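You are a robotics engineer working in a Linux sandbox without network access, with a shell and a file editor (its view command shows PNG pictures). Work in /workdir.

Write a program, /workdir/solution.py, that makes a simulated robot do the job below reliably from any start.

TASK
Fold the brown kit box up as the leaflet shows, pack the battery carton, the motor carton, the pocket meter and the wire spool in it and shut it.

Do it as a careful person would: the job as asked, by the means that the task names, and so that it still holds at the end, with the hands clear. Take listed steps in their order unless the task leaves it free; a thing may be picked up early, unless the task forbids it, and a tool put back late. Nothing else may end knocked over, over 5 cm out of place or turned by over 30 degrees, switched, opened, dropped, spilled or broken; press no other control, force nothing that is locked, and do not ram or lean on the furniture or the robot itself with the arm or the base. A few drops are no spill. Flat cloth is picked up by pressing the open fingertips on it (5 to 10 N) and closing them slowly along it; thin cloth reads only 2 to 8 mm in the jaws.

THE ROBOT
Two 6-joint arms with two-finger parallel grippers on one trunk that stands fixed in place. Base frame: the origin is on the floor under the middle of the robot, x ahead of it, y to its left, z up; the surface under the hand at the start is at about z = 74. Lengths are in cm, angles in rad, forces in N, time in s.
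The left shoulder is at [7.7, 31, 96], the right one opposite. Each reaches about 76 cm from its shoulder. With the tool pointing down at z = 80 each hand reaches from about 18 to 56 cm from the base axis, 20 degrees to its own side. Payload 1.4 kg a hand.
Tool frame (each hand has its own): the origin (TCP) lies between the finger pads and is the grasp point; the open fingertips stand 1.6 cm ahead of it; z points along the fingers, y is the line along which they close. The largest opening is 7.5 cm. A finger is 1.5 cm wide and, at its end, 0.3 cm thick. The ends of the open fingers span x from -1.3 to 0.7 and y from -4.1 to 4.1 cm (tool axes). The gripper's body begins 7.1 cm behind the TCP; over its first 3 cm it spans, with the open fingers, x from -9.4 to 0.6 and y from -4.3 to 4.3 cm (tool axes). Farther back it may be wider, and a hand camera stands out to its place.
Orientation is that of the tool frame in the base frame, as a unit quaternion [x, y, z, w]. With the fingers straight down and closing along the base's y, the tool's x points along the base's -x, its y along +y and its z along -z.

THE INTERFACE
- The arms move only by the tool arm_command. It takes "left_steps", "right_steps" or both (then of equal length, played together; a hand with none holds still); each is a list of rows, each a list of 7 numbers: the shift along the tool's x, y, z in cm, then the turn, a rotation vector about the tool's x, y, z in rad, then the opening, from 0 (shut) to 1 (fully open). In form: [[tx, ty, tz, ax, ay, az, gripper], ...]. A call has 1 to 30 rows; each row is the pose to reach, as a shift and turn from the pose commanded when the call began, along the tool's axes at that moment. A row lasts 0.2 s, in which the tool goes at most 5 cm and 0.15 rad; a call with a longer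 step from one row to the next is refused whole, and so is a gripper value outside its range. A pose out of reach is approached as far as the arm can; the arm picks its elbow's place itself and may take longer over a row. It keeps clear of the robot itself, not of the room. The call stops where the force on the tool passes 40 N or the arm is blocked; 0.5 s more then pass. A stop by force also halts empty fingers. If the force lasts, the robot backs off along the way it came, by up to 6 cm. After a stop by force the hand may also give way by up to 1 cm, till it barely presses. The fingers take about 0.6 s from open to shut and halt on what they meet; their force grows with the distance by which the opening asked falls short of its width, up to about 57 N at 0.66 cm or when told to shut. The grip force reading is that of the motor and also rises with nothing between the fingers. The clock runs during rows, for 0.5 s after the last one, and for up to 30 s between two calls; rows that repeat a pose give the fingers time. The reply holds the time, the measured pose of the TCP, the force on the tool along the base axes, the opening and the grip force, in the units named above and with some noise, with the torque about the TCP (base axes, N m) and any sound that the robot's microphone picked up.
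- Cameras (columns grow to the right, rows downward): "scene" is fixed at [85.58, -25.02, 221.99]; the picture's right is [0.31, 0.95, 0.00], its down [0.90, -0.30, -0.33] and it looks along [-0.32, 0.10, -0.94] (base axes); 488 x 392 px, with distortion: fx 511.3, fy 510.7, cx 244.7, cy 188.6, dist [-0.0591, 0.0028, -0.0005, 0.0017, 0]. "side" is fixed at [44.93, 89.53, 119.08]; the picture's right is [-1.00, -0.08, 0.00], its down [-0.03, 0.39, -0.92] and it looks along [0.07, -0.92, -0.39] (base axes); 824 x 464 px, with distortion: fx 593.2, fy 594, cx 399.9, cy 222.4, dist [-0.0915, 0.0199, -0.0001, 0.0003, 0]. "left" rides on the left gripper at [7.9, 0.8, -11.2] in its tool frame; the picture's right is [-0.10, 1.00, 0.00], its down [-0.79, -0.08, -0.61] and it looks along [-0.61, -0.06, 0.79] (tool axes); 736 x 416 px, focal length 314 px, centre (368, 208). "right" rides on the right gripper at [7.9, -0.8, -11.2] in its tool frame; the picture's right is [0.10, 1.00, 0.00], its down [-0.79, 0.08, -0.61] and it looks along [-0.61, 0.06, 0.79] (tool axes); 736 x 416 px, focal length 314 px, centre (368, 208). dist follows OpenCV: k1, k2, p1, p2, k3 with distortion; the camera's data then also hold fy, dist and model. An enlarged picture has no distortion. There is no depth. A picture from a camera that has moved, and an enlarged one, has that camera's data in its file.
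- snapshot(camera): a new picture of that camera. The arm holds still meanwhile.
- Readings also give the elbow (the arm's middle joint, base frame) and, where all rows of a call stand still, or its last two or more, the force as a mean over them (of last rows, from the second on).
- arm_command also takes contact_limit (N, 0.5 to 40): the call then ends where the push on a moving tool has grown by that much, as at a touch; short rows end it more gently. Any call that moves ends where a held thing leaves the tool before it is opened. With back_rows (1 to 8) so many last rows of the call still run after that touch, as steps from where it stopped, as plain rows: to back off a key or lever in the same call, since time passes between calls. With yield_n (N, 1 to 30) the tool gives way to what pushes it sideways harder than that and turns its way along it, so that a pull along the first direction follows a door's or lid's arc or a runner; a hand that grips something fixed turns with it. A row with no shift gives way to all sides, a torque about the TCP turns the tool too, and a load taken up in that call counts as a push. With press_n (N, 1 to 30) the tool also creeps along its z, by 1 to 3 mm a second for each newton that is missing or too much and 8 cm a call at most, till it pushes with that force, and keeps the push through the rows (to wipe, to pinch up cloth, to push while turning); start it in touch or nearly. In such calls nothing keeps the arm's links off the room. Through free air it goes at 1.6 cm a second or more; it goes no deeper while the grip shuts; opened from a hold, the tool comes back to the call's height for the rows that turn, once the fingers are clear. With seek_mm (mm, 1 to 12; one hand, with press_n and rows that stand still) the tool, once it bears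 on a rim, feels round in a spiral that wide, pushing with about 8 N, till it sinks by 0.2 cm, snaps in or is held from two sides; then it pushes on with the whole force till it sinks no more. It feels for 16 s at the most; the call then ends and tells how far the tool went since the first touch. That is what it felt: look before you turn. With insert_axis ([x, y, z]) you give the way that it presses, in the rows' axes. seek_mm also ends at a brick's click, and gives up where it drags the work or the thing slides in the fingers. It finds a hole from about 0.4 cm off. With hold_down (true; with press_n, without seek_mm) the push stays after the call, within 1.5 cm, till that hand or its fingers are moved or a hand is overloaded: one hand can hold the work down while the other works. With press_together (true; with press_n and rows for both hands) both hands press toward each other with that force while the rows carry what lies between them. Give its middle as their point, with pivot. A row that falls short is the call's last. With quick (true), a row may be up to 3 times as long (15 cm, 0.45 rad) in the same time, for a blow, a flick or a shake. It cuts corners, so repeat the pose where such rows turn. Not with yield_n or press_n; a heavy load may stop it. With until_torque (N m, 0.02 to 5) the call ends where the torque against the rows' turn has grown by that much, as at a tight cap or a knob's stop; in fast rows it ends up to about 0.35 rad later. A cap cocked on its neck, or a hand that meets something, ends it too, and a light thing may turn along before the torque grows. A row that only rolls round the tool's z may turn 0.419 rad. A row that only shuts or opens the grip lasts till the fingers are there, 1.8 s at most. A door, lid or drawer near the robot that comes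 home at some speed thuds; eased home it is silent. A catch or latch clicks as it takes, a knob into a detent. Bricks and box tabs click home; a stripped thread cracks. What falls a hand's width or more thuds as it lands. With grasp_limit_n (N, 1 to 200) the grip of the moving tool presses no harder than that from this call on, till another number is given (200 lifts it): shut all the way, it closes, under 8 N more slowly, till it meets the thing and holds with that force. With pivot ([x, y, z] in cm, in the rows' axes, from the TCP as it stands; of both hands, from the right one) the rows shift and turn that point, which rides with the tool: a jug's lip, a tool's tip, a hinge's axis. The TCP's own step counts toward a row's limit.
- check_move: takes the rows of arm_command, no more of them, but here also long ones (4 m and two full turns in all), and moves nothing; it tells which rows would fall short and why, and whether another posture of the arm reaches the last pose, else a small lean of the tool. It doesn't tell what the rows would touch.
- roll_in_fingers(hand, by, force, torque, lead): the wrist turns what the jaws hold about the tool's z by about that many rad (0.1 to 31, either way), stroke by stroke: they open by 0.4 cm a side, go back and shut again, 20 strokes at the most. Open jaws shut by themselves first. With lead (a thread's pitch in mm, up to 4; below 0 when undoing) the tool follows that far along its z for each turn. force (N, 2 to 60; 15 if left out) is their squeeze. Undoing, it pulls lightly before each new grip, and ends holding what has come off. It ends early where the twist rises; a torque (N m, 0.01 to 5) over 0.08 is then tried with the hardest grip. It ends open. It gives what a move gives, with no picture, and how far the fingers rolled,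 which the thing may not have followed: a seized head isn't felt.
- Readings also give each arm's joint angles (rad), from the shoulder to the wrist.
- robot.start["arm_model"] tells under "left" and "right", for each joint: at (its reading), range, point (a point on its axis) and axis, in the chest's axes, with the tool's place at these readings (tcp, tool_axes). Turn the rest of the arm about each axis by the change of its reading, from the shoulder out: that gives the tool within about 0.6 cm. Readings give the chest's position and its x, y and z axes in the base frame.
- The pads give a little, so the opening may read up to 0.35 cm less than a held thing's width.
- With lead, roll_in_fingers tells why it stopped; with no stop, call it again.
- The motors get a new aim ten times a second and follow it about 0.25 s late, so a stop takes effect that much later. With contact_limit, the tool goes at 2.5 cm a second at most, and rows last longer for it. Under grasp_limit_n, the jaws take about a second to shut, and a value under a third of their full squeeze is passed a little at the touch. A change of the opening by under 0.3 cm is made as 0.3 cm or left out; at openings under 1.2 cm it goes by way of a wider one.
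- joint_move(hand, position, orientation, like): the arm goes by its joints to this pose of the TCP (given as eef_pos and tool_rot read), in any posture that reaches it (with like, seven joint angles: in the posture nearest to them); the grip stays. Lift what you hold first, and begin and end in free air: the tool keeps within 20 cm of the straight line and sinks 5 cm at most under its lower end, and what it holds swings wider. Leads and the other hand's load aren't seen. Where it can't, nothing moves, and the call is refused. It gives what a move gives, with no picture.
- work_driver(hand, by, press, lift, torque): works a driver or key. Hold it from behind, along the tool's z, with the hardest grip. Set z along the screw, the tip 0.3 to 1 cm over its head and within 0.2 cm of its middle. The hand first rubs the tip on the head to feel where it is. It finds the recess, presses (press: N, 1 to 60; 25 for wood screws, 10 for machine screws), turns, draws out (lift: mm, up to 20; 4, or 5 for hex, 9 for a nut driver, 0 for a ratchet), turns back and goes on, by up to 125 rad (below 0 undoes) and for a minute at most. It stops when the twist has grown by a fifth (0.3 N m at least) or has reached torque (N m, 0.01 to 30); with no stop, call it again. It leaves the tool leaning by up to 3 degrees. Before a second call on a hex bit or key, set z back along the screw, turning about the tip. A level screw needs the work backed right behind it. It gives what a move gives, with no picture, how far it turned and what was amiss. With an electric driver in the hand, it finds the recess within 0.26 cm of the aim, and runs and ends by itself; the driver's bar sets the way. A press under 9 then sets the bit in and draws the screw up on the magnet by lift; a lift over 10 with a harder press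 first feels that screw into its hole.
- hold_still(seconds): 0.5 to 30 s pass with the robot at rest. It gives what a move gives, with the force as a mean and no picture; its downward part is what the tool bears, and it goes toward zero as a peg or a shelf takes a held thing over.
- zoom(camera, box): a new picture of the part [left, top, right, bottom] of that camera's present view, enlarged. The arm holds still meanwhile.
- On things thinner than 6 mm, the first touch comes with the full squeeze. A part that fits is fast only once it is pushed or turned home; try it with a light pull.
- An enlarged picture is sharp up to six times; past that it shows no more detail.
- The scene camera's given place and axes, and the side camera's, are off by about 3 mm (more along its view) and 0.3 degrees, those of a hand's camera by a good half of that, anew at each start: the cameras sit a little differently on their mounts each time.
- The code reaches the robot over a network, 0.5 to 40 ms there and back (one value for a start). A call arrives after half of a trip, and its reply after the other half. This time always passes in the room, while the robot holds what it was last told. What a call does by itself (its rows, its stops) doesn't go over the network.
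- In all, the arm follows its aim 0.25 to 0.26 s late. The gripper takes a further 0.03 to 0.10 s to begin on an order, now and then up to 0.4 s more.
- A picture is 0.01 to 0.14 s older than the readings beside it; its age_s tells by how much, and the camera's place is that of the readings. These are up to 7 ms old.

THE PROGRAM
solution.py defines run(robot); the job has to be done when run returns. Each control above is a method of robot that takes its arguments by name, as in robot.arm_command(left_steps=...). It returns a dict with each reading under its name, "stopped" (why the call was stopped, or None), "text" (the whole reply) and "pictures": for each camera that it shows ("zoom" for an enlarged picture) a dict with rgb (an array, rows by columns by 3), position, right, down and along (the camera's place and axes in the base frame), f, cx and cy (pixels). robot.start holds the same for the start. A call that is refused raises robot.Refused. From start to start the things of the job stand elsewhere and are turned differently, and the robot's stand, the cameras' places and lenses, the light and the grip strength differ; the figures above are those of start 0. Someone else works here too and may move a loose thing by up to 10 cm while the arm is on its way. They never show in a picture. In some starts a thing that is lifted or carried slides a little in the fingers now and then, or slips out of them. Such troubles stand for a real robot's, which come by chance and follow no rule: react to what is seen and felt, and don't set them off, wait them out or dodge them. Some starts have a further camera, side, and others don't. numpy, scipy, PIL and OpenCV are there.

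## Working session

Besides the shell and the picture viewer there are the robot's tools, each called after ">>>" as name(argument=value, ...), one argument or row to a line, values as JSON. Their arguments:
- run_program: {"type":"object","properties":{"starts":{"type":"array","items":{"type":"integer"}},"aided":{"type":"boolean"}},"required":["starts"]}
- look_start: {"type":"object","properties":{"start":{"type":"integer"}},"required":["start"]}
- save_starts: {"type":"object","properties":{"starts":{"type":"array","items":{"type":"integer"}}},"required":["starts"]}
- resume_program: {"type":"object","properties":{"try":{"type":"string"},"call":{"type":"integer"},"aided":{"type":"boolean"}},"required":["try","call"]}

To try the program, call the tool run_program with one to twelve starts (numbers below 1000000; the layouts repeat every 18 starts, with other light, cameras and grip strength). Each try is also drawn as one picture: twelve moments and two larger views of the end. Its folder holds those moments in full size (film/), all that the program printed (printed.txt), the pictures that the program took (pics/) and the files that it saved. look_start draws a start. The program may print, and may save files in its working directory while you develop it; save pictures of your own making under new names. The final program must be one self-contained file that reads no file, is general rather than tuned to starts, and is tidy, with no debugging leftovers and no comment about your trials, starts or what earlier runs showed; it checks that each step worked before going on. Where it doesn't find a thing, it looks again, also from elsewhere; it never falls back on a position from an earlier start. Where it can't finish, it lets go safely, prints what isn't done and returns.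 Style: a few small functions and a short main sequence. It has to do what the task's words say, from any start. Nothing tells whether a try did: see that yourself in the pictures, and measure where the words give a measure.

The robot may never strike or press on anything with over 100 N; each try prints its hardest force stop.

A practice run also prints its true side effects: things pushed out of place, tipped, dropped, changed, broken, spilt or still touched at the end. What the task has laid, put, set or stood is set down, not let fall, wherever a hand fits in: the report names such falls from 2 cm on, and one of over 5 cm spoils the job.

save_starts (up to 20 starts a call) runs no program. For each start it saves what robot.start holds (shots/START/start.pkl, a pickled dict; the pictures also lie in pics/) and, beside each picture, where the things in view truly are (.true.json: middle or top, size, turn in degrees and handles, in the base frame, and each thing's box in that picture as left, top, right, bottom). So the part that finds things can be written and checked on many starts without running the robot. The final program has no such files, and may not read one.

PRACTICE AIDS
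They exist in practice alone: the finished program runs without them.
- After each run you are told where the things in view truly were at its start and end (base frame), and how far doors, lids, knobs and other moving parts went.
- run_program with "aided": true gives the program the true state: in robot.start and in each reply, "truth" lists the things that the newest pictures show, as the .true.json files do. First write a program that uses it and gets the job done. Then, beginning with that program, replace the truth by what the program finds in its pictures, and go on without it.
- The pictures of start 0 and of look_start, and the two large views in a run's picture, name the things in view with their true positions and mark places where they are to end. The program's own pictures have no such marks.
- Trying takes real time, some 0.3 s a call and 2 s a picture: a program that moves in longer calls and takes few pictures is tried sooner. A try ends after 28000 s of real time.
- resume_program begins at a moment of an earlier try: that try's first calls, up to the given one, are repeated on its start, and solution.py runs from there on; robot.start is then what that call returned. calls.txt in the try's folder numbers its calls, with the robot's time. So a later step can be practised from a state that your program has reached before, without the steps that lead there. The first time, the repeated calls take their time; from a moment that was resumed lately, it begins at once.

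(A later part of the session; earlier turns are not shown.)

>>> resume_program(
  try="020_start17",
  call=12,
  aided=true,
)

```text
start 17: the program ran to its end; ended at 117 s after 72 calls; force stops 1, the hardest at 41 N; side effects: none; picture: runs/032_start17/film.png
truly, at the start (base frame, cm): brown kit box middle [40.8, 5.0, 74.1], turned -178.0 degrees; battery carton middle [63.6, 24.4, 74.8], turned -121.0 degrees; brown kit box inside top [40.9, 4.9, 74.3], turned -178.0 degrees; motor carton middle [29.4, 28.1, 75.1], turned -89.0 degrees; pocket meter middle [60.7, 7.6, 75.0], turned 176.0 degrees; wire spool middle [37.8, 31.6, 75.0], turned 59.0 degrees; brown kit box right back ear middle [30.1, -6.8, 74.1], turned to 0.0 degrees (shut 90.0, open 0.0); brown kit box right side middle [29.8, 4.7, 74.1], turned to 0.0 degrees (shut 90.0, open 0.0); brown kit box right front ear middle [29.5, 16.5, 74.1], turned to -0.0 degrees (shut 90.0, open 0.0); brown kit box inner wall middle [40.4, 22.0, 74.1], turned to 0.0 degrees (shut 90.0, open 0.0); brown kit box wall top middle [40.5, 19.3, 74.1], turned to -0.0 degrees (shut 90.0, open 0.0); brown kit box front wall middle [40.5, 16.6, 74.1], turned to -0.0 degrees (shut 90.0, open 0.0); brown kit box back wall middle [41.2, -6.5, 74.1], turned to -0.0 degrees (shut 90.0, open 0.0); brown kit box right lid wing middle [31.4, -18.2, 74.1], turned to 0.0 degrees (shut 90.0, open 0.0); brown kit box lid middle [41.5, -17.6, 74.1], turned to 0.0 degrees (shut 90.0, open 0.0); brown kit box left front ear middle [51.6, 17.1, 74.1], turned to -0.0 degrees (shut 90.0, open 0.0)
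truly, at the end (base frame, cm): brown kit box middle [31.7, -5.7, 74.2], turned -174.0 degrees; battery carton middle [63.6, 24.4, 74.8], turned -121.0 degrees; brown kit box inside top [31.8, -5.9, 74.3], turned -174.0 degrees; motor carton middle [29.4, 28.1, 75.1], turned -89.0 degrees; pocket meter middle [60.7, 7.6, 75.0], turned 176.0 degrees; wire spool middle [37.8, 31.6, 75.0], turned 59.0 degrees; brown kit box left back ear middle [43.9, -16.0, 74.2], turned to 0.2 degrees (shut 90.0, open 0.0); brown kit box back wall middle [33.0, -17.2, 74.2], turned to -0.0 degrees (shut 90.0, open 0.0); brown kit box left lid wing middle [44.2, -27.5, 74.2], turned to 0.4 degrees (shut 90.0, open 0.0); brown kit box lid middle [34.1, -28.2, 74.1], turned to 0.0 degrees (shut 90.0, open 0.0); brown kit box left side middle [42.8, -4.6, 74.2], turned to 0.0 degrees (shut 90.0, open 0.0); brown kit box right back ear middle [22.0, -18.4, 74.2], turned to 0.1 degrees (shut 90.0, open 0.0); brown kit box left front ear middle [41.5, 7.1, 74.2], turned to 0.0 degrees (shut 90.0, open 0.0); brown kit box right lid wing middle [24.2, -29.6, 74.2], turned to 0.7 degrees (shut 90.0, open 0.0); brown kit box inner wall middle [30.0, 11.2, 74.2], turned to 0.0 degrees (shut 90.0, open 0.0); brown kit box lid flap middle [35.3, -38.8, 74.2], turned to 0.8 degrees (shut 90.0, open 0.0)
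truly, parts that move: brown kit box right back ear turns from 90 (shut) to 0 (open) degrees: 0 at the start, 0 to 0.2 on the way, 0.1 at the end; brown kit box right side turns from 90 (shut) to 0 (open) degrees: 0 at the start, 0 to 0.2 on the way, 0.2 at the end; brown kit box right front ear turns from 90 (shut) to 0 (open) degrees: -0 at the start, -0 to -0 on the way, -0 at the end; brown kit box inner wall turns from 90 (shut) to 0 (open) degrees: 0 at the start, 0 to 0 on the way, 0 at the end; brown kit box wall top turns from 90 (shut) to 0 (open) degrees: -0 at the start, -0 to -0 on the way, 0 at the end; brown kit box front wall turns from 90 (shut) to 0 (open) degrees: -0 at the start, -0 to 0.3 on the way, 0.2 at the end; brown kit box back wall turns from 90 (shut) to 0 (open) degrees: -0 at the start, -0.2 to 0.1 on the way, -0 at the end; brown kit box right lid wing turns from 90 (shut) to 0 (open) degrees: 0 at the start, 0 to 0.7 on the way, 0.7 at the end
```

```bash
cd /workdir; ./L | cut -c1-250
```

```text
/workdir/runs/032_start17
#35 !! ['stops so far: 1', 'stopped in row 3 (right hand): the arm was blocked (hand on something outside); the commanded pose is now the measured one'] stopped in row 3 (right hand): the arm was blocked (hand on something outside); the commanded pos
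#35 vert 35.0 err 9.9 rot 0.12 dq [-0.    0.17  0.07 -0.16  0.08 -0.  ][-1.3, -0.3, 31.6] stopped at 36.5
#36 !! ['stops so far: 1'] None
#37 !! ['stops so far: 1'] None
#38 !! ['stops so far: 1'] None
#39 !! ['stops so far: 1'] None
#40 !! ['stops so far: 1'] None
#41 !! ['stops so far: 1'] None
#42 !! ['stops so far: 1'] None
#43 !! ['stops so far: 1'] None
#44 !! ['stops so far: 1'] None
#45 !! ['stops so far: 1'] None
#46 !! ['stops so far: 1'] None
#47 !! ['stops so far: 1'] None
#48 !! ['stops so far: 1'] None
#49 !! ['stops so far: 1'] None
#50 !! ['stops so far: 1'] None
#51 !! ['stops so far: 1'] None
#52 !! ['stops so far: 1'] None
#53 !! ['stops so far: 1'] None
#54 !! ['stops so far: 1'] None
#55 !! ['stops so far: 1'] None
#56 !! ['stops so far: 1'] None
#57 !! ['stops so far: 1'] None
#58 !! ['stops so far: 1'] None
#59 !! ['stops so far: 2, the hardest at 41 N', 'stopped in row 3 (right hand): the force on the tool passed its limit at 41 N (the readings are from after the stop); the commanded pose is now the measured one'] stopped in row 3 (right hand): the for
#59 tilt 36.5 err 11.8 rot 0.57 dq [ 0.    0.08  0.03 -0.36  0.45 -0.14][0.5, -1.9, 38.4] stopped at 38.0
#60 !! ['stops so far: 2, the hardest at 41 N'] None
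#61 !! ['stops so far: 2, the hardest at 41 N'] None
#62 !! ['stops so far: 2, the hardest at 41 N'] None
#63 !! ['stops so far: 2, the hardest at 41 N'] None
#64 !! ['stops so far: 2, the hardest at 41 N'] None
#65 !! ['stops so far: 2, the hardest at 41 N'] None
#66 !! ['stops so far: 2, the hardest at 41 N'] None
#67 !! ['stops so far: 2, the hardest at 41 N'] None
#68 !! ['stops so far: 2, the hardest at 41 N'] None
#69 !! ['stops so far: 2, the hardest at 41 N'] None
#70 !! ['stops so far: 2, the hardest at 41 N'] None
#71 !! ['stops so far: 2, the hardest at 41 N'] None
#72 !! ['stops so far: 2, the hardest at 41 N'] None
#73 !! ['stops so far: 2, the hardest at 41 N'] None
#74 !! ['stops so far: 2, the hardest at 41 N'] None
#75 !! ['stops so far: 2, the hardest at 41 N'] None
#76 !! ['stops so far: 2, the hardest at 41 N'] None
#77 !! ['stops so far: 2, the hardest at 41 N'] None
#78 !! ['stops so far: 2, the hardest at 41 N'] None
#79 !! ['stops so far: 2, the hardest at 41 N'] None
#80 !! ['stops so far: 2, the hardest at 41 N'] None
#81 !! ['stops so far: 2, the hardest at 41 N'] None
#82 !! ['stops so far: 2, the hardest at 41 N'] None
#83 !! ['stops so far: 2, the hardest at 41 N'] None
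#83 pull no stop 38.0 err 3.2 rot 0.17 dq [ 0.01  0.04  0.03  0.07 -0.09 -0.04][5.9, 0.7, 14.5]
#84 !! ['stops so far: 2, the hardest at 41 N'] None
```

```bash
cd /workdir; ls; ls dev; cat mk; cat L; cat dev/base2.py; cat dev/pre.py
```

```text
L
dev
mk
pics
runs
shots
solution.py
start0
tmp
base0.py
base1.py
base2.py
cals.py
clear.py
comp.py
dry.py
e1.py
e10.py
e11.py
e12.py
e2.py
e3.py
e4.py
e5.py
e6.py
e7.py
e8.py
e9.py
f1.py
f2.py
fitcal.py
fitcal2.py
g1.py
g2.py
g3.py
g4.py
g5.py
g6.py
g7.py
g8.py
kin.py
outline.py
pre.py
rec.py
viz.py
#!/bin/bash
# mk NAME START [TRY CALL]
cd /workdir; R=None; [ -n "$3" ] && R="('$(ls -d /workdir/runs/$3*)/rec.pkl',$4)"
(cat dev/base2.py dev/cals.py dev/rec.py; echo "RESUME=$R"; cat dev/pre.py dev/$1.py) > solution.py; python3 dev/dry.py ${2:-17} 2>&1 | tail -8
#!/bin/bash
# show log of the newest try and make a sheet of its pictures
d=$(ls -d /workdir/runs/* | sort | tail -1); [ -n "$1" ] && d=$(ls -d /workdir/runs/$1*|tail -1); echo $d; cat $d/log.txt 2>/dev/null; tail -5 $d/printed.txt
python3 - <<PY
import sys;sys.path.insert(0,'/workdir/dev')
from viz import *
f=[x for x in sorted(glob.glob('$d/pics/*.png')) if '/000_' not in x]
if f: sheet(f[-${2:-9}:],'/workdir/tmp/a.png',3,.62,.7)
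PY
import json, pickle
import numpy as np, cv2
from scipy.spatial.transform import Rotation as Rot
np.set_printoptions(precision=2, suppress=True, linewidth=200)
D=np.pi/180
DOWN=np.diag([-1.,1,-1])
J=[0,1,3,4,5,6]
def rodr(v): return cv2.Rodrigues(np.asarray(v,float))[0]
def rvec(R): return Rot.from_matrix(R).as_rotvec()
def rx(d): return rodr([d*D,0,0])
def ry(d): return rodr([0,d*D,0])
def rz(d): return rodr([0,0,d*D])
def project(c,P):
    d=np.atleast_2d(P)-c['position']; x=d@c['right']/(d@c['along']); y=d@c['down']/(d@c['along'])
    if 'dist' in c:
        k1,k2,p1,p2,k3=c['dist']; r2=x*x+y*y; s=1+k1*r2+k2*r2**2+k3*r2**3
        x,y=x*s+2*p1*x*y+p2*(r2+2*x*x),y*s+p1*(r2+2*y*y)+2*p2*x*y
    return np.c_[c['cx']+c['f']*x,c['cy']+c.get('fy',c['f'])*y]
class Arm:
    def __init__(s,model,h,cal):
        m=model[h]; s.h=h; C=np.array([0,0,96.])
        s.at=np.array(m['at'])[J]; s.lim=np.array(m['range'])[J]
        s.pt=np.array(m['point'])[J]+C; s.ax=np.array(m['axis'])[J]; s.ax/=np.linalg.norm(s.ax,axis=1)[:,None]
        s.p0=np.array(m['tcp'])+C; s.R0=Rot.from_matrix(np.array(m['tool_axes']).T).as_matrix()
        s.cal=np.array(cal); s.q=s.at.copy(); s.g=1.
    def fk(s,q):
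        R=np.eye(3);t=np.zeros(3);A=[];P=[]
        for a,p,d in zip(s.ax,s.pt,q-s.at):
            A.append(R@a);P.append(R@p+t)
            Q=rodr(a*d); t=t+R@(p-Q@p); R=R@Q
        return R@s.p0+t,R@s.R0,np.array(A),np.array(P)
    def grav(s,q):
        p,R,A,P=s.fk(q)
        cs=np.array([(P[1]+P[2])/2,(P[2]+P[3])/2,(P[3]+P[4])/2,p+R@[-4.4,0,-10]]);t=np.zeros(6)
        for c,m,f in zip(cs,[1.47,.98,.5,1.],[2,3,4,6]):
            d=(c-P[:f])/100; t[:f]+=9.81*m*(A[:f,1]*d[:,0]-A[:f,0]*d[:,1])
        return t
    def true(s,q):
        off,_,sag,base=s.cal
        p,R,A,P=s.fk(q+D*(off+sag*s.grav(q)*[1,.1,.1,1,1,1]));B=rodr(base[:3]*D)
        return s.pt[0]+B@(p-s.pt[0])+base[3:]*.5,B@R,A,P
    def ik(s,p,R,q,it=30):
        for _ in range(it):
            a,B,A,P=s.true(q); e=np.r_[p-a,20*rvec(R@B.T)]
            if np.abs(e).max()<4e-3: break
            Jm=np.vstack([np.cross(A,a-P).T,20*A.T]); d=np.linalg.solve(Jm.T@Jm+.5*np.eye(6),Jm.T@e)
            q=np.clip(q+d*min(1,.4/np.abs(d).max()),s.lim[:,0]+.02,s.lim[:,1]-.02)
        return q,np.linalg.norm(e)
K=np.array([80,80,80,10,10,10.])
TIP=np.array([.1,0,1.8])
class G:
    """goal: tool point `off` at p (box frame), rotation R (box frame), opening g, force F on the world"""
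    def __init__(s,p,R,g=0,F=(0,0,0),off=TIP): s.p=np.array(p,float);s.R=R;s.g=g;s.F=np.array(F,float);s.off=np.array(off,float)
    def but(s,**k): o=G(s.p,s.R,s.g,s.F,s.off);o.__dict__.update({a:np.array(v,float) for a,v in k.items()});return o
    def by(s,*d,**k): return s.but(p=s.p+d,**k)
class Bot:
    def __init__(s,robot,cal,model=None):
        s.r=robot; s.last=robot.start; s.cams=robot.start['pictures']; s.log=open('log.txt','w'); s.T={}
        s.A={h:Arm(model or robot.start['arm_model'],h,c) for h,c in zip(('right','left'),cal)}
        for A in s.A.values(): A.qc=A.q.copy();A.F=np.zeros(3);A.off=TIP
    def say(s,*a):
        if s.r.live(): print('#%d'%(len(s.r.rec)-1),*a,file=s.log,flush=True)
    def goal(s,h): return s.A[h].true(s.A[h].q)[:2]
    def pose(s,h): return s.A[h].true(np.array(s.last[h+'_joint angles'])[J])[:2]
    def cur(s,h,off=None):
        A=s.A[h];off=A.off if off is None else off;p,R=s.goal(h); return G((p+R@off-s.O)@s.RB,s.RB.T@R,A.g,A.F@s.RB,off)
    def line(s,h,goals,v,w):
        a=s.cur(h,goals[0].off);out=[]
        for b in goals:
            a=G(a.p+a.R@(b.off-a.off),a.R,a.g,a.F,b.off);rv=rvec(a.R.T@b.R)
            n=int(np.ceil(max(1,np.linalg.norm(b.p-a.p)/(v*.2),np.linalg.norm(rv)/(w*.2),np.linalg.norm(b.F-a.F)/4)))
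            out+=[G(a.p+(b.p-a.p)*t,a.R@rodr(rv*t),a.g+(b.g-a.g)*t,a.F+(b.F-a.F)*t,b.off) for t in np.arange(1,n+1)/n];a=b
        return out
    def move(s,v=15,w=0.6,hold=0,opts={},**goals):
        P={h:s.line(h,g if isinstance(g,list) else [g],v,w) for h,g in goals.items()};n=max(map(len,P.values()))
        P={h:[p[min(len(p)-1,int(np.ceil((k+1)*len(p)/n))-1)] for k in range(n+hold)] for h,p in P.items()}
        return s.play(P,opts)
    def play(s,paths,opts={}):
        seq={h:[np.r_[s.A[h].qc,s.A[h].g]] for h in paths}
        for gs in zip(*paths.values()):
            new={};n=1
            for h,g in zip(paths,gs):
                A=s.A[h];R=s.RB@g.R;t=s.O+s.RB@g.p
                A.q,e=A.ik(t-R@g.off,R,A.q);A.g=float(g.g);A.F=s.RB@g.F;A.off=g.off
                if e>.3: raise RuntimeError(f'IK short {h} {e:.2f} {A.q} at {g.p}')
                _,_,ax,pt=A.true(A.q);new[h]=np.r_[A.q+np.cross(ax,t-pt)@A.F/100/K,A.g]
                (p0,R0),(p,R)=A.fk(seq[h][-1][:6])[:2],A.fk(new[h][:6])[:2]
                n=max(n,int(np.ceil(max(np.linalg.norm(p-p0)/4.6,np.linalg.norm(rvec(R0.T@R))/.142))))
            for h in paths: seq[h]+=list(np.linspace(seq[h][-1],new[h],n+1)[1:])
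        for a in range(1,len(seq[h]),30):
            kw={}
            for h,Q in seq.items():
                A=s.A[h];p0,R0=A.fk(A.qc)[:2];rows=[]
                for q in Q[a:a+30]:
                    A.qc=q[:6];p,R=A.fk(A.qc)[:2]; rows.append([*map(float,R0.T@(p-p0)),*map(float,rvec(R0.T@R)),float(np.clip(q[6],0,1))])
                kw[h+'_steps']=rows
            s.last=s.r.arm_command(**kw,**opts)
            ex=[l for l in s.last['text'].split('\n') if not l.startswith(('left_','right_','time_s','chest','left joints','right joints'))]
            if ex or s.last['stopped']: s.say('!!',ex,s.last['stopped'])
            if s.last['stopped'] or 'out of reach' in s.last['text']:
                for h in paths: s.A[h].q=s.A[h].qc=np.array(s.last[h+'_joint angles'])[J]
                if not opts: raise RuntimeError('short')
                break
        return s.last
    def truth(s): return {t['name'].replace('brown kit box ','').replace('brown kit ',''):t for t in s.last.get('truth',[])}
    def ang(s,n): return s.truth().get(n,{'now':-9})['now']
    def rep(s,tag,*hs):
        T=s.truth();o=tag+' '+' '.join('%s=%.0f'%(''.join(w[0] for w in n.split()).upper()+('g' if 'wing' in n else ''),t['now']) for n,t in sorted(T.items()) if 'now' in t and abs(t['now'])>.6)
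        if 'box' in T: d=np.round((T['box']['centre']-s.O)@s.RB-[0,0,.1],1);o+=' B%.1f,%.1f,%.1f y%.0f t%s'%(*d,T['box']['yaw']%360-180,T['box']['tilt']) if abs(d).max()>.15 or T['box']['tilt'] else ''
        for h in hs:
            p,R=s.pose(h);c=s.cur(h);t=(p+R@c.off-s.O)@s.RB; o+=' |%s %.1f,%.1f,%.2f e%.1f,%.1f,%.1f F%.0f,%.0f,%.0f'%(h[0],*t,*(t-c.p),*np.array(s.last[h+'_contact_force'])@s.RB)
        s.say(o)
    def zoom(s,cam,P,half):
        c=s.cams[cam]; u,v=project(c,P)[0]; H,W=c['rgb'].shape[:2]
        a=half*c['f']/((np.array(P)-c['position'])@c['along']); e=a*H/W
        u=np.clip(u,a,W-a);v=np.clip(v,e,H-e)
        return s.r.zoom(camera=cam,box=[int(u-a),int(v-e),int(u+a),int(v+e)])['pictures']['zoom']
    def setbox(s):
        if s.r.G is not None and hasattr(s,'O'): return
        b=s.truth()['box'];s.O=np.array([*b['centre'][:2],74.]);s.RB=rz(b['yaw']+180)
VL=rx(-33)@rz(-90)@DOWN; VR=rx(33)@rz(90)@DOWN
WORK=(39,-7,0)
def park(b):
    at=lambda p:G((np.array(p)-b.O)@b.RB,b.RB.T@DOWN,0)
    up={h:b.cur(h,TIP).but(F=(0,0,0)) for h in b.A}
    b.move(**{h:[u,u.but(p=(*u.p[:2],max(u.p[2],9))),at((32,28 if h=='left' else -48,90))] for h,u in up.items()},v=20,w=.7)
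def look(b,tag):
    park(b);b.r.snapshot(camera='scene');b.move(left=b.cur('left'));b.rep(tag);b.setbox()
def drag(b,x,y,yaw):
    P=G((0,-5,.3),DOWN,1);b.move(right=[P.by(0,0,3)]);b.move(right=P.but(F=(0,0,-10)),v=4,hold=1);b.rep('d','right')
    O,RB=np.array([x,y,74.]),rz(yaw);E=P.but(p=(O+RB@P.p-b.O)@b.RB,R=b.RB.T@RB@DOWN,F=(0,0,-10))
    for t,v in((.25,2),(.5,6),(.75,2),(1,6)):
        b.move(right=E.but(p=P.p+(E.p-P.p)*t),v=v,hold=1);b.rep('d','right')
    b.O,b.RB=O,RB;b.move(right=[P,P.by(0,0,3)],v=6);b.rep('d','right')
def press(b,h,P,F=15):
    c=b.cur(h,TIP).but(F=(0,0,0));b.move(**{h:[c,c.but(p=(*c.p[:2],max(7,c.p[2]))),P.but(p=(*P.p[:2],7)),P.by(0,0,1)]})
    P=P.but(F=(0,0,-F));b.move(**{h:[P.but(F=(0,0,-2)),P]},v=4);return P

Z=np.array([0,0,1.])
def start(robot):
    b=Bot(robot,CAL17); b.setbox()
    drag(b,*WORK);look(b,'dragged')
    H=press(b,'left',G((6,-1,.3),rx(-43)@rz(-15)@DOWN),12)
    return b,H
def tip(b,h):
    p,R=b.pose(h);return (p+R@b.A[h].off-b.O)@b.RB
X=np.array([1.,0,0]);Y=np.array([0,1.,0])
def hop(b,h,P,z=8,**k):
    c=b.cur(h,P.off).but(F=(0,0,0));b.move(**{h:[c,c.but(p=(*c.p[:2],max(z,c.p[2]))),P.but(p=(*P.p[:2],max(z,P.p[2]))),P]},**k)
def lift(b,h,H,hinge,n,L,end,N=5,yaw=0):
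    """friction lift; n=+1 pushes toward +y"""
    o='left' if h=='right' else 'right';hinge=np.array(hinge,float);out=lambda t:np.array([0,-n*np.cos(t*D),np.sin(t*D)])
    P=G(hinge+L*out(0)+.2*Z,rz(yaw)@rx(58*n)@DOWN)
    aim=(H.p-P.p)*[1,1,0];aim=aim/(aim[1]*n)-n*Y
    hop(b,h,P.by(0,-n,1));b.move(**{h:[P.by(0,-.7*n,0,F=-Z),P.but(F=2*n*Y-Z)]},v=3,hold=1)
    b.move(**{h:P.but(F=N*(n*Y+aim)-Z),o:H.but(F=H.F-.6*N*(n*Y+aim))},hold=1);b.rep('push',h)
    b.move(**{h:[P.but(p=hinge+L*out(t)+.2*Z,F=N*(aim-out(t))+min(1,t/8)*out(t+90)) for t in range(3,end+1,3)]},v=4,hold=10);b.rep('lift',h)
    b.move(**{h:P.but(p=hinge+(L+1.5)*out(end)),o:H});b.rep('rel')
def side(b,s,end=155):
    """s=-1 near, +1 far"""
    H=press(b,'right',G((s*9.8,-2,.3),VR),10);b.setbox()
    lift(b,'left',H,(s*10.6,8.8,.14),-1,6.02,36,yaw=-12 if s<0 else 0)
    hop(b,'left',G((s*14.5,16,8),VL))
    H=press(b,'right',G((4,4,.3),rx(43)@rz(15)@DOWN) if s<0 else G((-3.5,4,.3),rx(33)@ry(-28)@rz(100)@DOWN),13)
    hinge=np.array([s*8.65,0,.14]);u=lambda t:np.array([s*np.cos(t*D),0,np.sin(t*D)])
    P=G(hinge+5.1*u(0)+12.3*Y,VL);aim=-Y*.4
    hop(b,'left',P.by(s*.7,0,1));b.move(left=[P.by(s*.7,0,0,F=-Z),P.but(F=-3*s*X-Z)],v=3,hold=1)
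    b.move(left=P.but(F=6*(aim-s*X)),right=H.but(F=H.F-4*(aim-s*X)),hold=1);b.rep('earpush','left')
    for T in (10,20,35,50):
        b.move(left=[P.but(p=hinge+4.6*u(t)+1.1*u(t+90)+12.3*Y+.5*s*X-1.1*Z,F=6*(aim-s*X)+u(t+90)*.5) for t in range(T-10,T+1,3)],v=4,hold=1);b.rep('t%d'%T,'left')
    b.move(left=b.cur('left').by(s*3.5,0,0,F=(0,0,0)),right=H);b.rep('rel')
    def arc(t):
        F=.5*D*(.38*t+3.7)/.04;w=np.clip((t-70)/20,0,1)
        p=(1-w)*(4.8*u(t)-Z+.5*s*X)+w*(3.9*u(t)-.45*u(t+90))
        F=F*u(t+90)-(3 if t<90 else 0)*u(t);return G(hinge+p+7*Y,VL,F=F-.2*abs(F[0])*Y)
    b.move(left=[arc(20).by(s*1.5,4,0,F=(0,0,0)),arc(20).by(s*1.5,0,0,F=(0,0,0))]);t0=25
    for e in (60,90,110,130,end):
        gs=[arc(t) for t in range(t0,e+1,5)];t0=e
        b.move(left=gs,right=[H.but(F=H.F-.6*g.F*[1,1,0]) for g in gs],v=6,hold=1);b.rep('e%d'%e,'left','right')
    b.last=b.r.hold_still(seconds=4);b.rep('held')
    b.move(left=[arc(t).but(F=(0,0,0)) for t in range(end,74,-10)],right=H,v=6);b.rep('rel')
    b.move(left=b.cur('left').by(s*.5,0,5))
def err(b,h):
    A=b.A[h];q=np.array(b.last[h+'_joint angles'])[J];(p,R),(p0,R0)=A.fk(A.qc)[:2],A.fk(q)[:2]
    return 'err %.1f rot %.2f dq %s'%(np.linalg.norm(p-p0),np.linalg.norm(rvec(R.T@R0)),A.qc-q)
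```

View /workdir/start0/pics/000_scene.png

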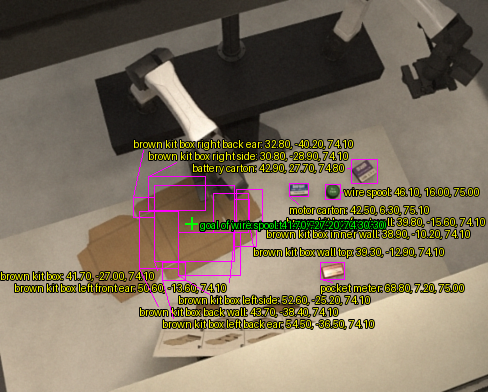

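```bash
cd /workdir; cat dev/rec.py dev/dry.py dev/clear.py dev/cals.py dev/viz.py dev/g6.py dev/g7.py dev/comp.py; ls runs tmp pics
```

```text
class Rec:
    """dev only: records replies; replays the first N of an earlier try when resuming"""
    def __init__(s,robot,resume):
        s.r=robot;s.Refused=robot.Refused;s.rec=[robot.start];s.old=[];s.G=robot.G if type(robot).__name__=='Fake' else None
        if resume and s.G is None: s.old=pickle.load(open(resume[0],'rb'))[:resume[1]+1];s.rec=s.old[:1]
        s.start=s.rec[0]
    def __getattr__(s,n):
        def f(**k):
            r=s.old[len(s.rec)] if len(s.rec)<len(s.old) else getattr(s.r,n)(**k)
            s.rec.append(r);return r
        return f
    def live(s): return len(s.rec)>=len(s.old)
def run(robot):
    R=Rec(robot,RESUME)
    try: main(R)
    except RuntimeError as e:
        if R.G is not None: raise
        print('ERR',e)
    finally:
        if R.G is None: pickle.dump(R.rec,open('rec.pkl','wb'))
"""Kinematic dry run of solution.py: python3 dev/dry.py START"""
import sys,pickle,json,os,numpy as np,runpy
def spheres(A,q,g):
    p,R,ax,P=A.fk(q);S=[];h=g*3.75
    for s in(-1,1):
        for x,y,z,r in((.1,.1,1.3,.4),(-.3,.3,0,.9),(-1,.5,-2,1.3),(-.5,1,-4.5,1.3),(-3,1,-4.3,1.3),(-6,1,-5.8,1.2),(-8.3,1,-6.3,1.2),(-.5,1,-6.3,1.2)): S.append((*(p+R@[x,s*(h+y),z]),r))
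        for x in(-.9,-4.4,-8): S.append((*(p+R@[x,s*2.8,-8]),1.7))
    for z in(-10,-13,-16,-19): S.append((*(p+R@[-4.4,0,z]),3))
    for x,r in((1,.9),(3,.9),(5,.9),(8.6,1.9)): S.append((*(p+R@[x,(.8 if A.h=='left' else -.8)*x/8,-12]),r))
    W=p+R@[-4.4,0,-16.6];u=(P[4]-W)/np.linalg.norm(P[4]-W)
    for t in(4,7): S.append((*(W+u*t),3))
    S.append((*((P[3]+P[4])/2),3.2))
    for t in np.linspace(0,1,7): S.append((*(P[3]+(P[2]-P[3])*t),4))
    for t in np.linspace(0,.7,5): S.append((*(P[2]+(P[1]-P[2])*t),4))
    return np.array(S)
NM=['finger']*8+['body']*3+['finger']*8+['body']*3+['motor']*4+['bracket']*3+['cam']+['wrist']*3+['fore']*7+['upper']*5
WORST=[99,'']
def gaps(SL,SR):
    d=(np.linalg.norm(SL[:,None,:3]-SR[None,:,:3],axis=2)-SL[:,None,3]-SR[None,:,3]);i,j=np.unravel_index(d.argmin(),d.shape);d=d.min()
    if d<WORST[0]: WORST[:]=d,f'L {NM[i]} {SL[i].round(0)} R {NM[j]} {SR[j].round(0)}'
    f=lambda S:(np.linalg.norm(np.maximum(np.abs(S[:-5,:3]-[6,0,85.5])-[11.5,42,3.8],0),axis=1)-S[:-5,3]).min()
    t=lambda S:(np.delete(S,[0,1,11,12],0)@[0,0,1,-1]).min()-74
    return d,f(SL),f(SR),t(SL),t(SR)
class Fake:
    class Refused(Exception): pass
    def __init__(s,st,ns):
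        s.start=pickle.load(open(f'/workdir/shots/{st}/start.pkl','rb'));d={}
        for c in s.start['pictures']:
            for t in json.load(open(f'/workdir/shots/{st}/pics/000_{c}.true.json'))['things']: d[t['name']]=t
        s.start['truth']=list(d.values());s.n=0;s.G=[]
        s.A={h:ns['Arm'](s.start['arm_model'],h,np.zeros((4,6))) for h in('left','right')};s.ns=ns
    def reply(s):
        r=dict(s.start);r['text']=''
        for h,A in s.A.items(): r[h+'_joint angles']=np.insert(A.q,2,0).tolist();r[h+'_finger_gap']=A.g*7.5
        return r
    def arm_command(s,**kw):
        s.n+=1;hs=[h for h in s.A if h+'_steps' in kw];st={h:s.A[h].fk(s.A[h].q)[:2] for h in hs};G=[]
        for i in range(len(kw[hs[0]+'_steps'])):
            for h in hs:
                A=s.A[h];r=np.array(kw[h+'_steps'][i]);p,R=st[h];p0,R0=A.fk(A.q)[:2];p,R=p+R@r[:3],R@s.ns['rodr'](r[3:6])
                if np.linalg.norm(p-p0)>5 or np.linalg.norm(s.ns['rvec'](R@R0.T))>.15: print('call',s.n,'row too long',i)
                A.q,e=A.ik(p,R,A.q);A.g=r[6]
            G.append(gaps(*[spheres(A,A.q,A.g) for A in s.A.values()]))
        G=np.min(G,0)
        s.G.append([s.n,*G])
        return s.reply()
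    def zoom(s,**k): s.n+=1;return dict(s.start,pictures={'zoom':s.start['pictures']['scene']})
    def snapshot(s,**k): s.n+=1;return s.start
    def hold_still(s,**k): s.n+=1;return s.reply()
if __name__=='__main__':
    ns=runpy.run_path('/workdir/solution.py');os.chdir('/workdir/tmp');F=Fake(int(sys.argv[1]),ns)
    try: ns['run'](F)
    finally:
        G=np.array(F.G);print(WORST[1])
        for i,n in enumerate('arm-arm plateL plateR tableL tableR'.split(),1): k=G[:,i].argmin();print(n,'min %.1f at call %d;'%(G[k,i],G[k,0]),'calls under:',G[G[:,i]<(1.5 if i<4 else .3),0].astype(int)[:12])
    os.system('grep "IK short" log.txt | head -5')
import sys,pickle,itertools;sys.path.insert(0,'/workdir/dev')
from base2 import *
from dry import spheres,gaps,NM
st=pickle.load(open('/workdir/shots/17/start.pkl','rb'))
AR={h:Arm(st['arm_model'],h,np.zeros((4,6))) for h in('left','right')}
def conf(h,g,W):
    A=AR[h];RB=rz(W[2]);R=RB@g.R;t=np.array([*W[:2],74])+RB@g.p
    q,e=A.ik(t-R@g.off,R,A.at,60)
    if e>.1: return None
    _,_,ax,pt=A.true(q);qc=q+np.cross(ax,t-pt)@(RB@g.F)/100/K
    m=min((np.minimum(x-A.lim[:,0],A.lim[:,1]-x)/D).min() for x in(q,qc))
    return spheres(A,q,g.g),spheres(A,qc,g.g),m,np.linalg.norm(A.fk(qc)[0]-A.fk(q)[0])
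def gap(a,b): return min((np.linalg.norm(x[:,None,:3]-y[None,:,:3],axis=2)-x[:,None,3]-y[None,:,3]).min() for x,y in((a[0],b[0]),(a[1],b[1])))
def plate(a): return min((np.linalg.norm(np.maximum(np.abs(S[:-5,:3]-[6,0,85.5])-[11.5,42,3.8],0),axis=1)-S[:-5,3]).min() for S in a[:2])
def low(a): return (np.delete(a[0],[0,1,2,11,12,13],0)@[0,0,1,-1]).min()-74
def search(h,p,F,others,W,n=6,minlow=2.5):
    o='left' if h=='right' else 'right';O=[conf(o,g,W) for g in others]
    if any(x is None for x in O): print('pusher unreachable',[x is None for x in O]);return
    print('pusher margin',[round(x[2]) for x in O],'plate',[round(plate(x),1) for x in O]);res=[];s=-1 if h=='left' else 1
    for a,c,y in itertools.product(range(10,56,10),(-30,-15,0,15),range(-120,121,30)):
        x=conf(h,G(p,rx(s*a)@ry(c)@rz(y)@DOWN,0,F),W)
        if x and x[2]>4 and low(x)>minlow and plate(x)>2: res.append((round(min(gap(x,k) for k in O),1),s*a,c,y,round(x[2]),round(low(x),1),round(x[3],1)))
    for r in sorted(res)[::-1][:n]: print('  gap %.1f rx%d ry%d rz%d margin%d low%.1f off%.1f'%r)
def pad(p,n,yaw,side,F=0,g=1):
    n=np.array([*n,0.]);return G(p,rodr(np.cross(n,[0,0,1])*5*D)@rz(yaw)@DOWN,g,F*n,(.1,3.75*side*g,1.8))
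CAL14= [[[-0.19, 0.422, 0.752, 0.074, -0.127, 0.772], [0.081, -0.444, -0.046, -0.586, 0.832, -0.624], [-0.0, 0.438, -0.153, 0.665, 0.606, -0.006], [-0.054, -1.422, -0.175, 0.783, 0.124, 0.051]], [[0.307, -0.325, 0.421, -0.09, 0.821, -0.974], [-0.766, -0.468, 0.074, 0.181, 0.496, 0.631], [0.0, 0.489, 0.248, 0.485, 0.33, 0.009], [0.087, -0.942, -0.192, 0.675, 0.032, -0.473]]]
CAL17= [[[0.472, -0.526, 0.866, -2.848, 1.508, 1.716], [-1.061, -0.766, 0.318, 0.85, 0.053, -0.423], [-0.0, 0.771, -0.323, 0.545, 0.673, 0.011], [-0.055, -1.067, 0.443, -0.919, -0.406, 0.184]], [[-0.404, 0.84, -0.12, 3.181, -2.541, 6.245], [0.229, -1.734, -1.132, -0.359, -0.47, -0.119], [0.0, 0.031, 1.0, 0.426, 0.602, 0.019], [0.312, -0.809, 0.409, 2.332, 1.415, -0.083]]]
CAL2= [[[-0.177, -0.439, 0.497, -2.462, -1.001, -0.147], [-0.378, 0.503, -0.19, -0.356, 0.635, 0.314], [0.0, 0.679, -0.401, 0.821, 0.51, 0.001], [-0.033, -0.878, -0.145, -1.663, 0.058, 0.105]], [[0.271, 0.156, -0.084, 1.655, 1.562, -1.222], [0.445, -0.402, 0.249, -0.466, -0.111, 1.119], [-0.0, 0.221, 1.044, 0.573, 0.626, 0.002], [0.119, -0.909, -0.278, 1.855, -0.41, -0.797]]]
import json,cv2,numpy as np,glob,sys
sys.path.insert(0,'/workdir/dev')
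from base0 import project,rz
def load(f):
    c={k:(np.array(v) if isinstance(v,list) else v) for k,v in json.load(open(f[:-4]+'.json')).items()}
    c['rgb']=cv2.imread(f)[:,:,::-1].copy(); return c
def ortho(c,O,R,xr,yr,s,z=0):
    xs=np.arange(xr[0],xr[1],1/s);ys=np.arange(yr[1],yr[0],-1/s)
    X,Y=np.meshgrid(xs,ys);P=O+np.c_[X.ravel(),Y.ravel(),np.full(X.size,z)]@R.T
    uv=project(c,P).astype(np.float32).reshape(*X.shape,2)
    im=cv2.remap(c['rgb'],uv[...,0],uv[...,1],cv2.INTER_CUBIC)
    H,W=c['rgb'].shape[:2]
    return im,(uv[...,0]>1)&(uv[...,0]<W-2)&(uv[...,1]>1)&(uv[...,1]<H-2)
def sheet(files,out,cols=3,scale=1.0,gain=None):
    ims=[cv2.imread(f) for f in files]
    h=max(i.shape[0] for i in ims);w=max(i.shape[1] for i in ims)
    o=[]
    for f,i in zip(files,ims):
        if gain: i=(255*(i/255.)**gain).astype(np.uint8)
        c=np.zeros((h,w,3),np.uint8);c[:i.shape[0],:i.shape[1]]=i
        c=cv2.resize(c,None,fx=scale,fy=scale,interpolation=cv2.INTER_AREA if scale<1 else cv2.INTER_CUBIC)
        cv2.putText(c,f.split('/')[-1][:-4],(3,14),0,.5,(0,255,255),1);o.append(c)
    while len(o)%cols:o.append(o[0]*0)
    cv2.imwrite(out,np.vstack([np.hstack(o[k:k+cols]) for k in range(0,len(o),cols)]))
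def main(robot):
    b,H=start(robot)
    hop(b,'left',G((12,20,10),VL));s=1
    H=press(b,'right',G((-3.5,7,.3),rx(33)@ry(-28)@rz(100)@DOWN),14);b.setbox()
    hinge=np.array([s*8.65,7.5,.14]);u=lambda t:np.array([s*np.cos(t*D),0,np.sin(t*D)])
    for a,c,N in((33,0,7),(33,0,10),(43,8,7),(43,8,10),(43,0,8),(20,-8,8),(33,-8,8),(38,5,13)):
        P=G(hinge+5.1*u(0),ry(c)@rx(-a)@rz(-90)@DOWN)
        b.move(left=[P.by(s*1,0,4),P.by(s*1,0,1)]);b.move(left=[P.by(s*.7,0,0,F=-Z),P.but(F=-3*s*X-1.5*Z)],v=3,hold=1)
        b.move(left=P.but(F=-N*s*X-1.5*Z),right=H.but(F=H.F+.6*N*s*X),hold=1);b.rep('a%d c%d N%d'%(a,c,N),'left')
        for t in(2,4,6,8,11,14,17):
            b.move(left=P.but(p=hinge+4.8*u(t)+.3*s*X,F=-N*u(t)+t*.27*u(t+90)),hold=1)
            p=tip(b,'left');b.log.write(' (%.2f %.2f %.1f)'%(p[0]-13.45,p[2],b.ang('left side')))
            if abs(p[0])<12.3 and b.r.G is None: break
        b.say('')
        b.move(left=[P.by(1.5,0,2),P.by(1.5,0,4)],right=H)
        if b.ang('left side')>1.5: b.rep('rest')
def err(b,h):
    A=b.A[h];q=np.array(b.last[h+'_joint angles'])[J];(p,R),(p0,R0)=A.fk(A.qc)[:2],A.fk(q)[:2]
    return 'err %.1f rot %.2f dq %s'%(np.linalg.norm(p-p0),np.linalg.norm(rvec(R.T@R0)),A.qc-q)
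def main(robot):
    b,H=start(robot)
    hop(b,'left',G((12,20,10),VL));s=1
    H=press(b,'right',G((-3.5,7,.3),rx(33)@ry(-28)@rz(100)@DOWN),14);b.setbox()
    hinge=np.array([s*8.65,7.5,.14]);u=lambda t:np.array([s*np.cos(t*D),0,np.sin(t*D)])
    P=G(hinge+5.1*u(0),ry(-8)@VL)
    b.move(left=[P.by(s*1,0,4),P.by(s*1,0,1)]);b.move(left=[P.by(s*.7,0,0,F=-Z),P.but(F=-3*s*X-1.5*Z)],v=3,hold=1)
    N=9
    b.move(left=P.but(F=-N*s*X-1.5*Z),right=H.but(F=H.F+.6*N*s*X),hold=1)
    for t in(4,8,12,16,20,25,30,35,40,50,60,70,80,90,100):
        T=min(t*.36,4.5+(t-12)*.07);n=N*np.clip((70-t)/50,0.2,1)
        F=-n*u(t)+T*u(t+90)
        b.move(left=P.but(p=hinge+4.8*u(t)+.1*s*X,F=F),right=H.but(F=H.F-.6*F*[1,1,0]),hold=4);b.rep('t%d %s %s'%(t,F,err(b,'left')),'left')
        if tip(b,'left')[0]<P.p[0]-4.8*(1-np.cos(t*D))-3.5 and b.r.G is None: break
exec(open('/workdir/dev/base2.py').read())
st=pickle.load(open('/workdir/shots/17/start.pkl','rb'))
A={h:Arm(st['arm_model'],h,np.zeros((4,6))) for h in('left','right')}
def sol(h,p,R):
    a=A[h];p=np.array(p,float);best=None
    for q0 in ([0,1,1.2,1,1.5,0],[0,1,1.2,1,1.5,1.5],[0,1,1.2,1,1.5,-1.5]):
        q,e=a.ik(p-R@TIP,R,np.array(q0,float),60)
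        if e<.1: break
    _,_,ax,pt=a.true(q);Jm=np.cross(ax,p-pt).T/100
    return q,e,Jm@np.diag(1/K)@Jm.T*100
if __name__=='__main__':
  for h,p,F in(('left',(46,2,78.5),(-14,0,0)),('left',(28.5,2,78.5),(14,0,0)),('right',(34,0,74.3),(10,0,-14)),('right',(41,0,74.3),(-10,0,-14))):
    print(h,p,F)
    for a in(20,33,45,58):
        o=''
        for c in(-45,-30,-15,0,15):
            s=-1 if h=='left' else 1;R=ry(c)@rx(s*a)@rz(s*90)@DOWN
            q,e,C=sol(h,p,R)
            if e>.1: R=ry(c)@rx(s*a)@DOWN;q,e,C=sol(h,p,R)
            o+=' %5.1f'%np.linalg.norm(C@F) if e<.1 else '     -'
        print(a,o)
pics:

runs:
002_start2
003_start3
004_start14
004_start17
004_start2
005_start14
006_start17
007_start17
008_start17
009_start17
010_start17
011_start17
012_start17
013_start17
014_start17
015_start17
016_start17
017_start17
018_start17
019_start17
020_start17
021_start17
022_start17
023_start17
024_start17
025_start17
026_start17
027_start17
028_start17
029_start17
030_start17
031_start17
032_start17

tmp:
_0.png
_18.png
_21.png
_24.png
_3.png
_6.png
a.png
b.png
cal14.pkl
cal17.pkl
cal2.pkl
geo.py
k.py
log.txt
o.py
p.py
rec.pkl
scenes_a.png
scenes_b.png
v.py
```

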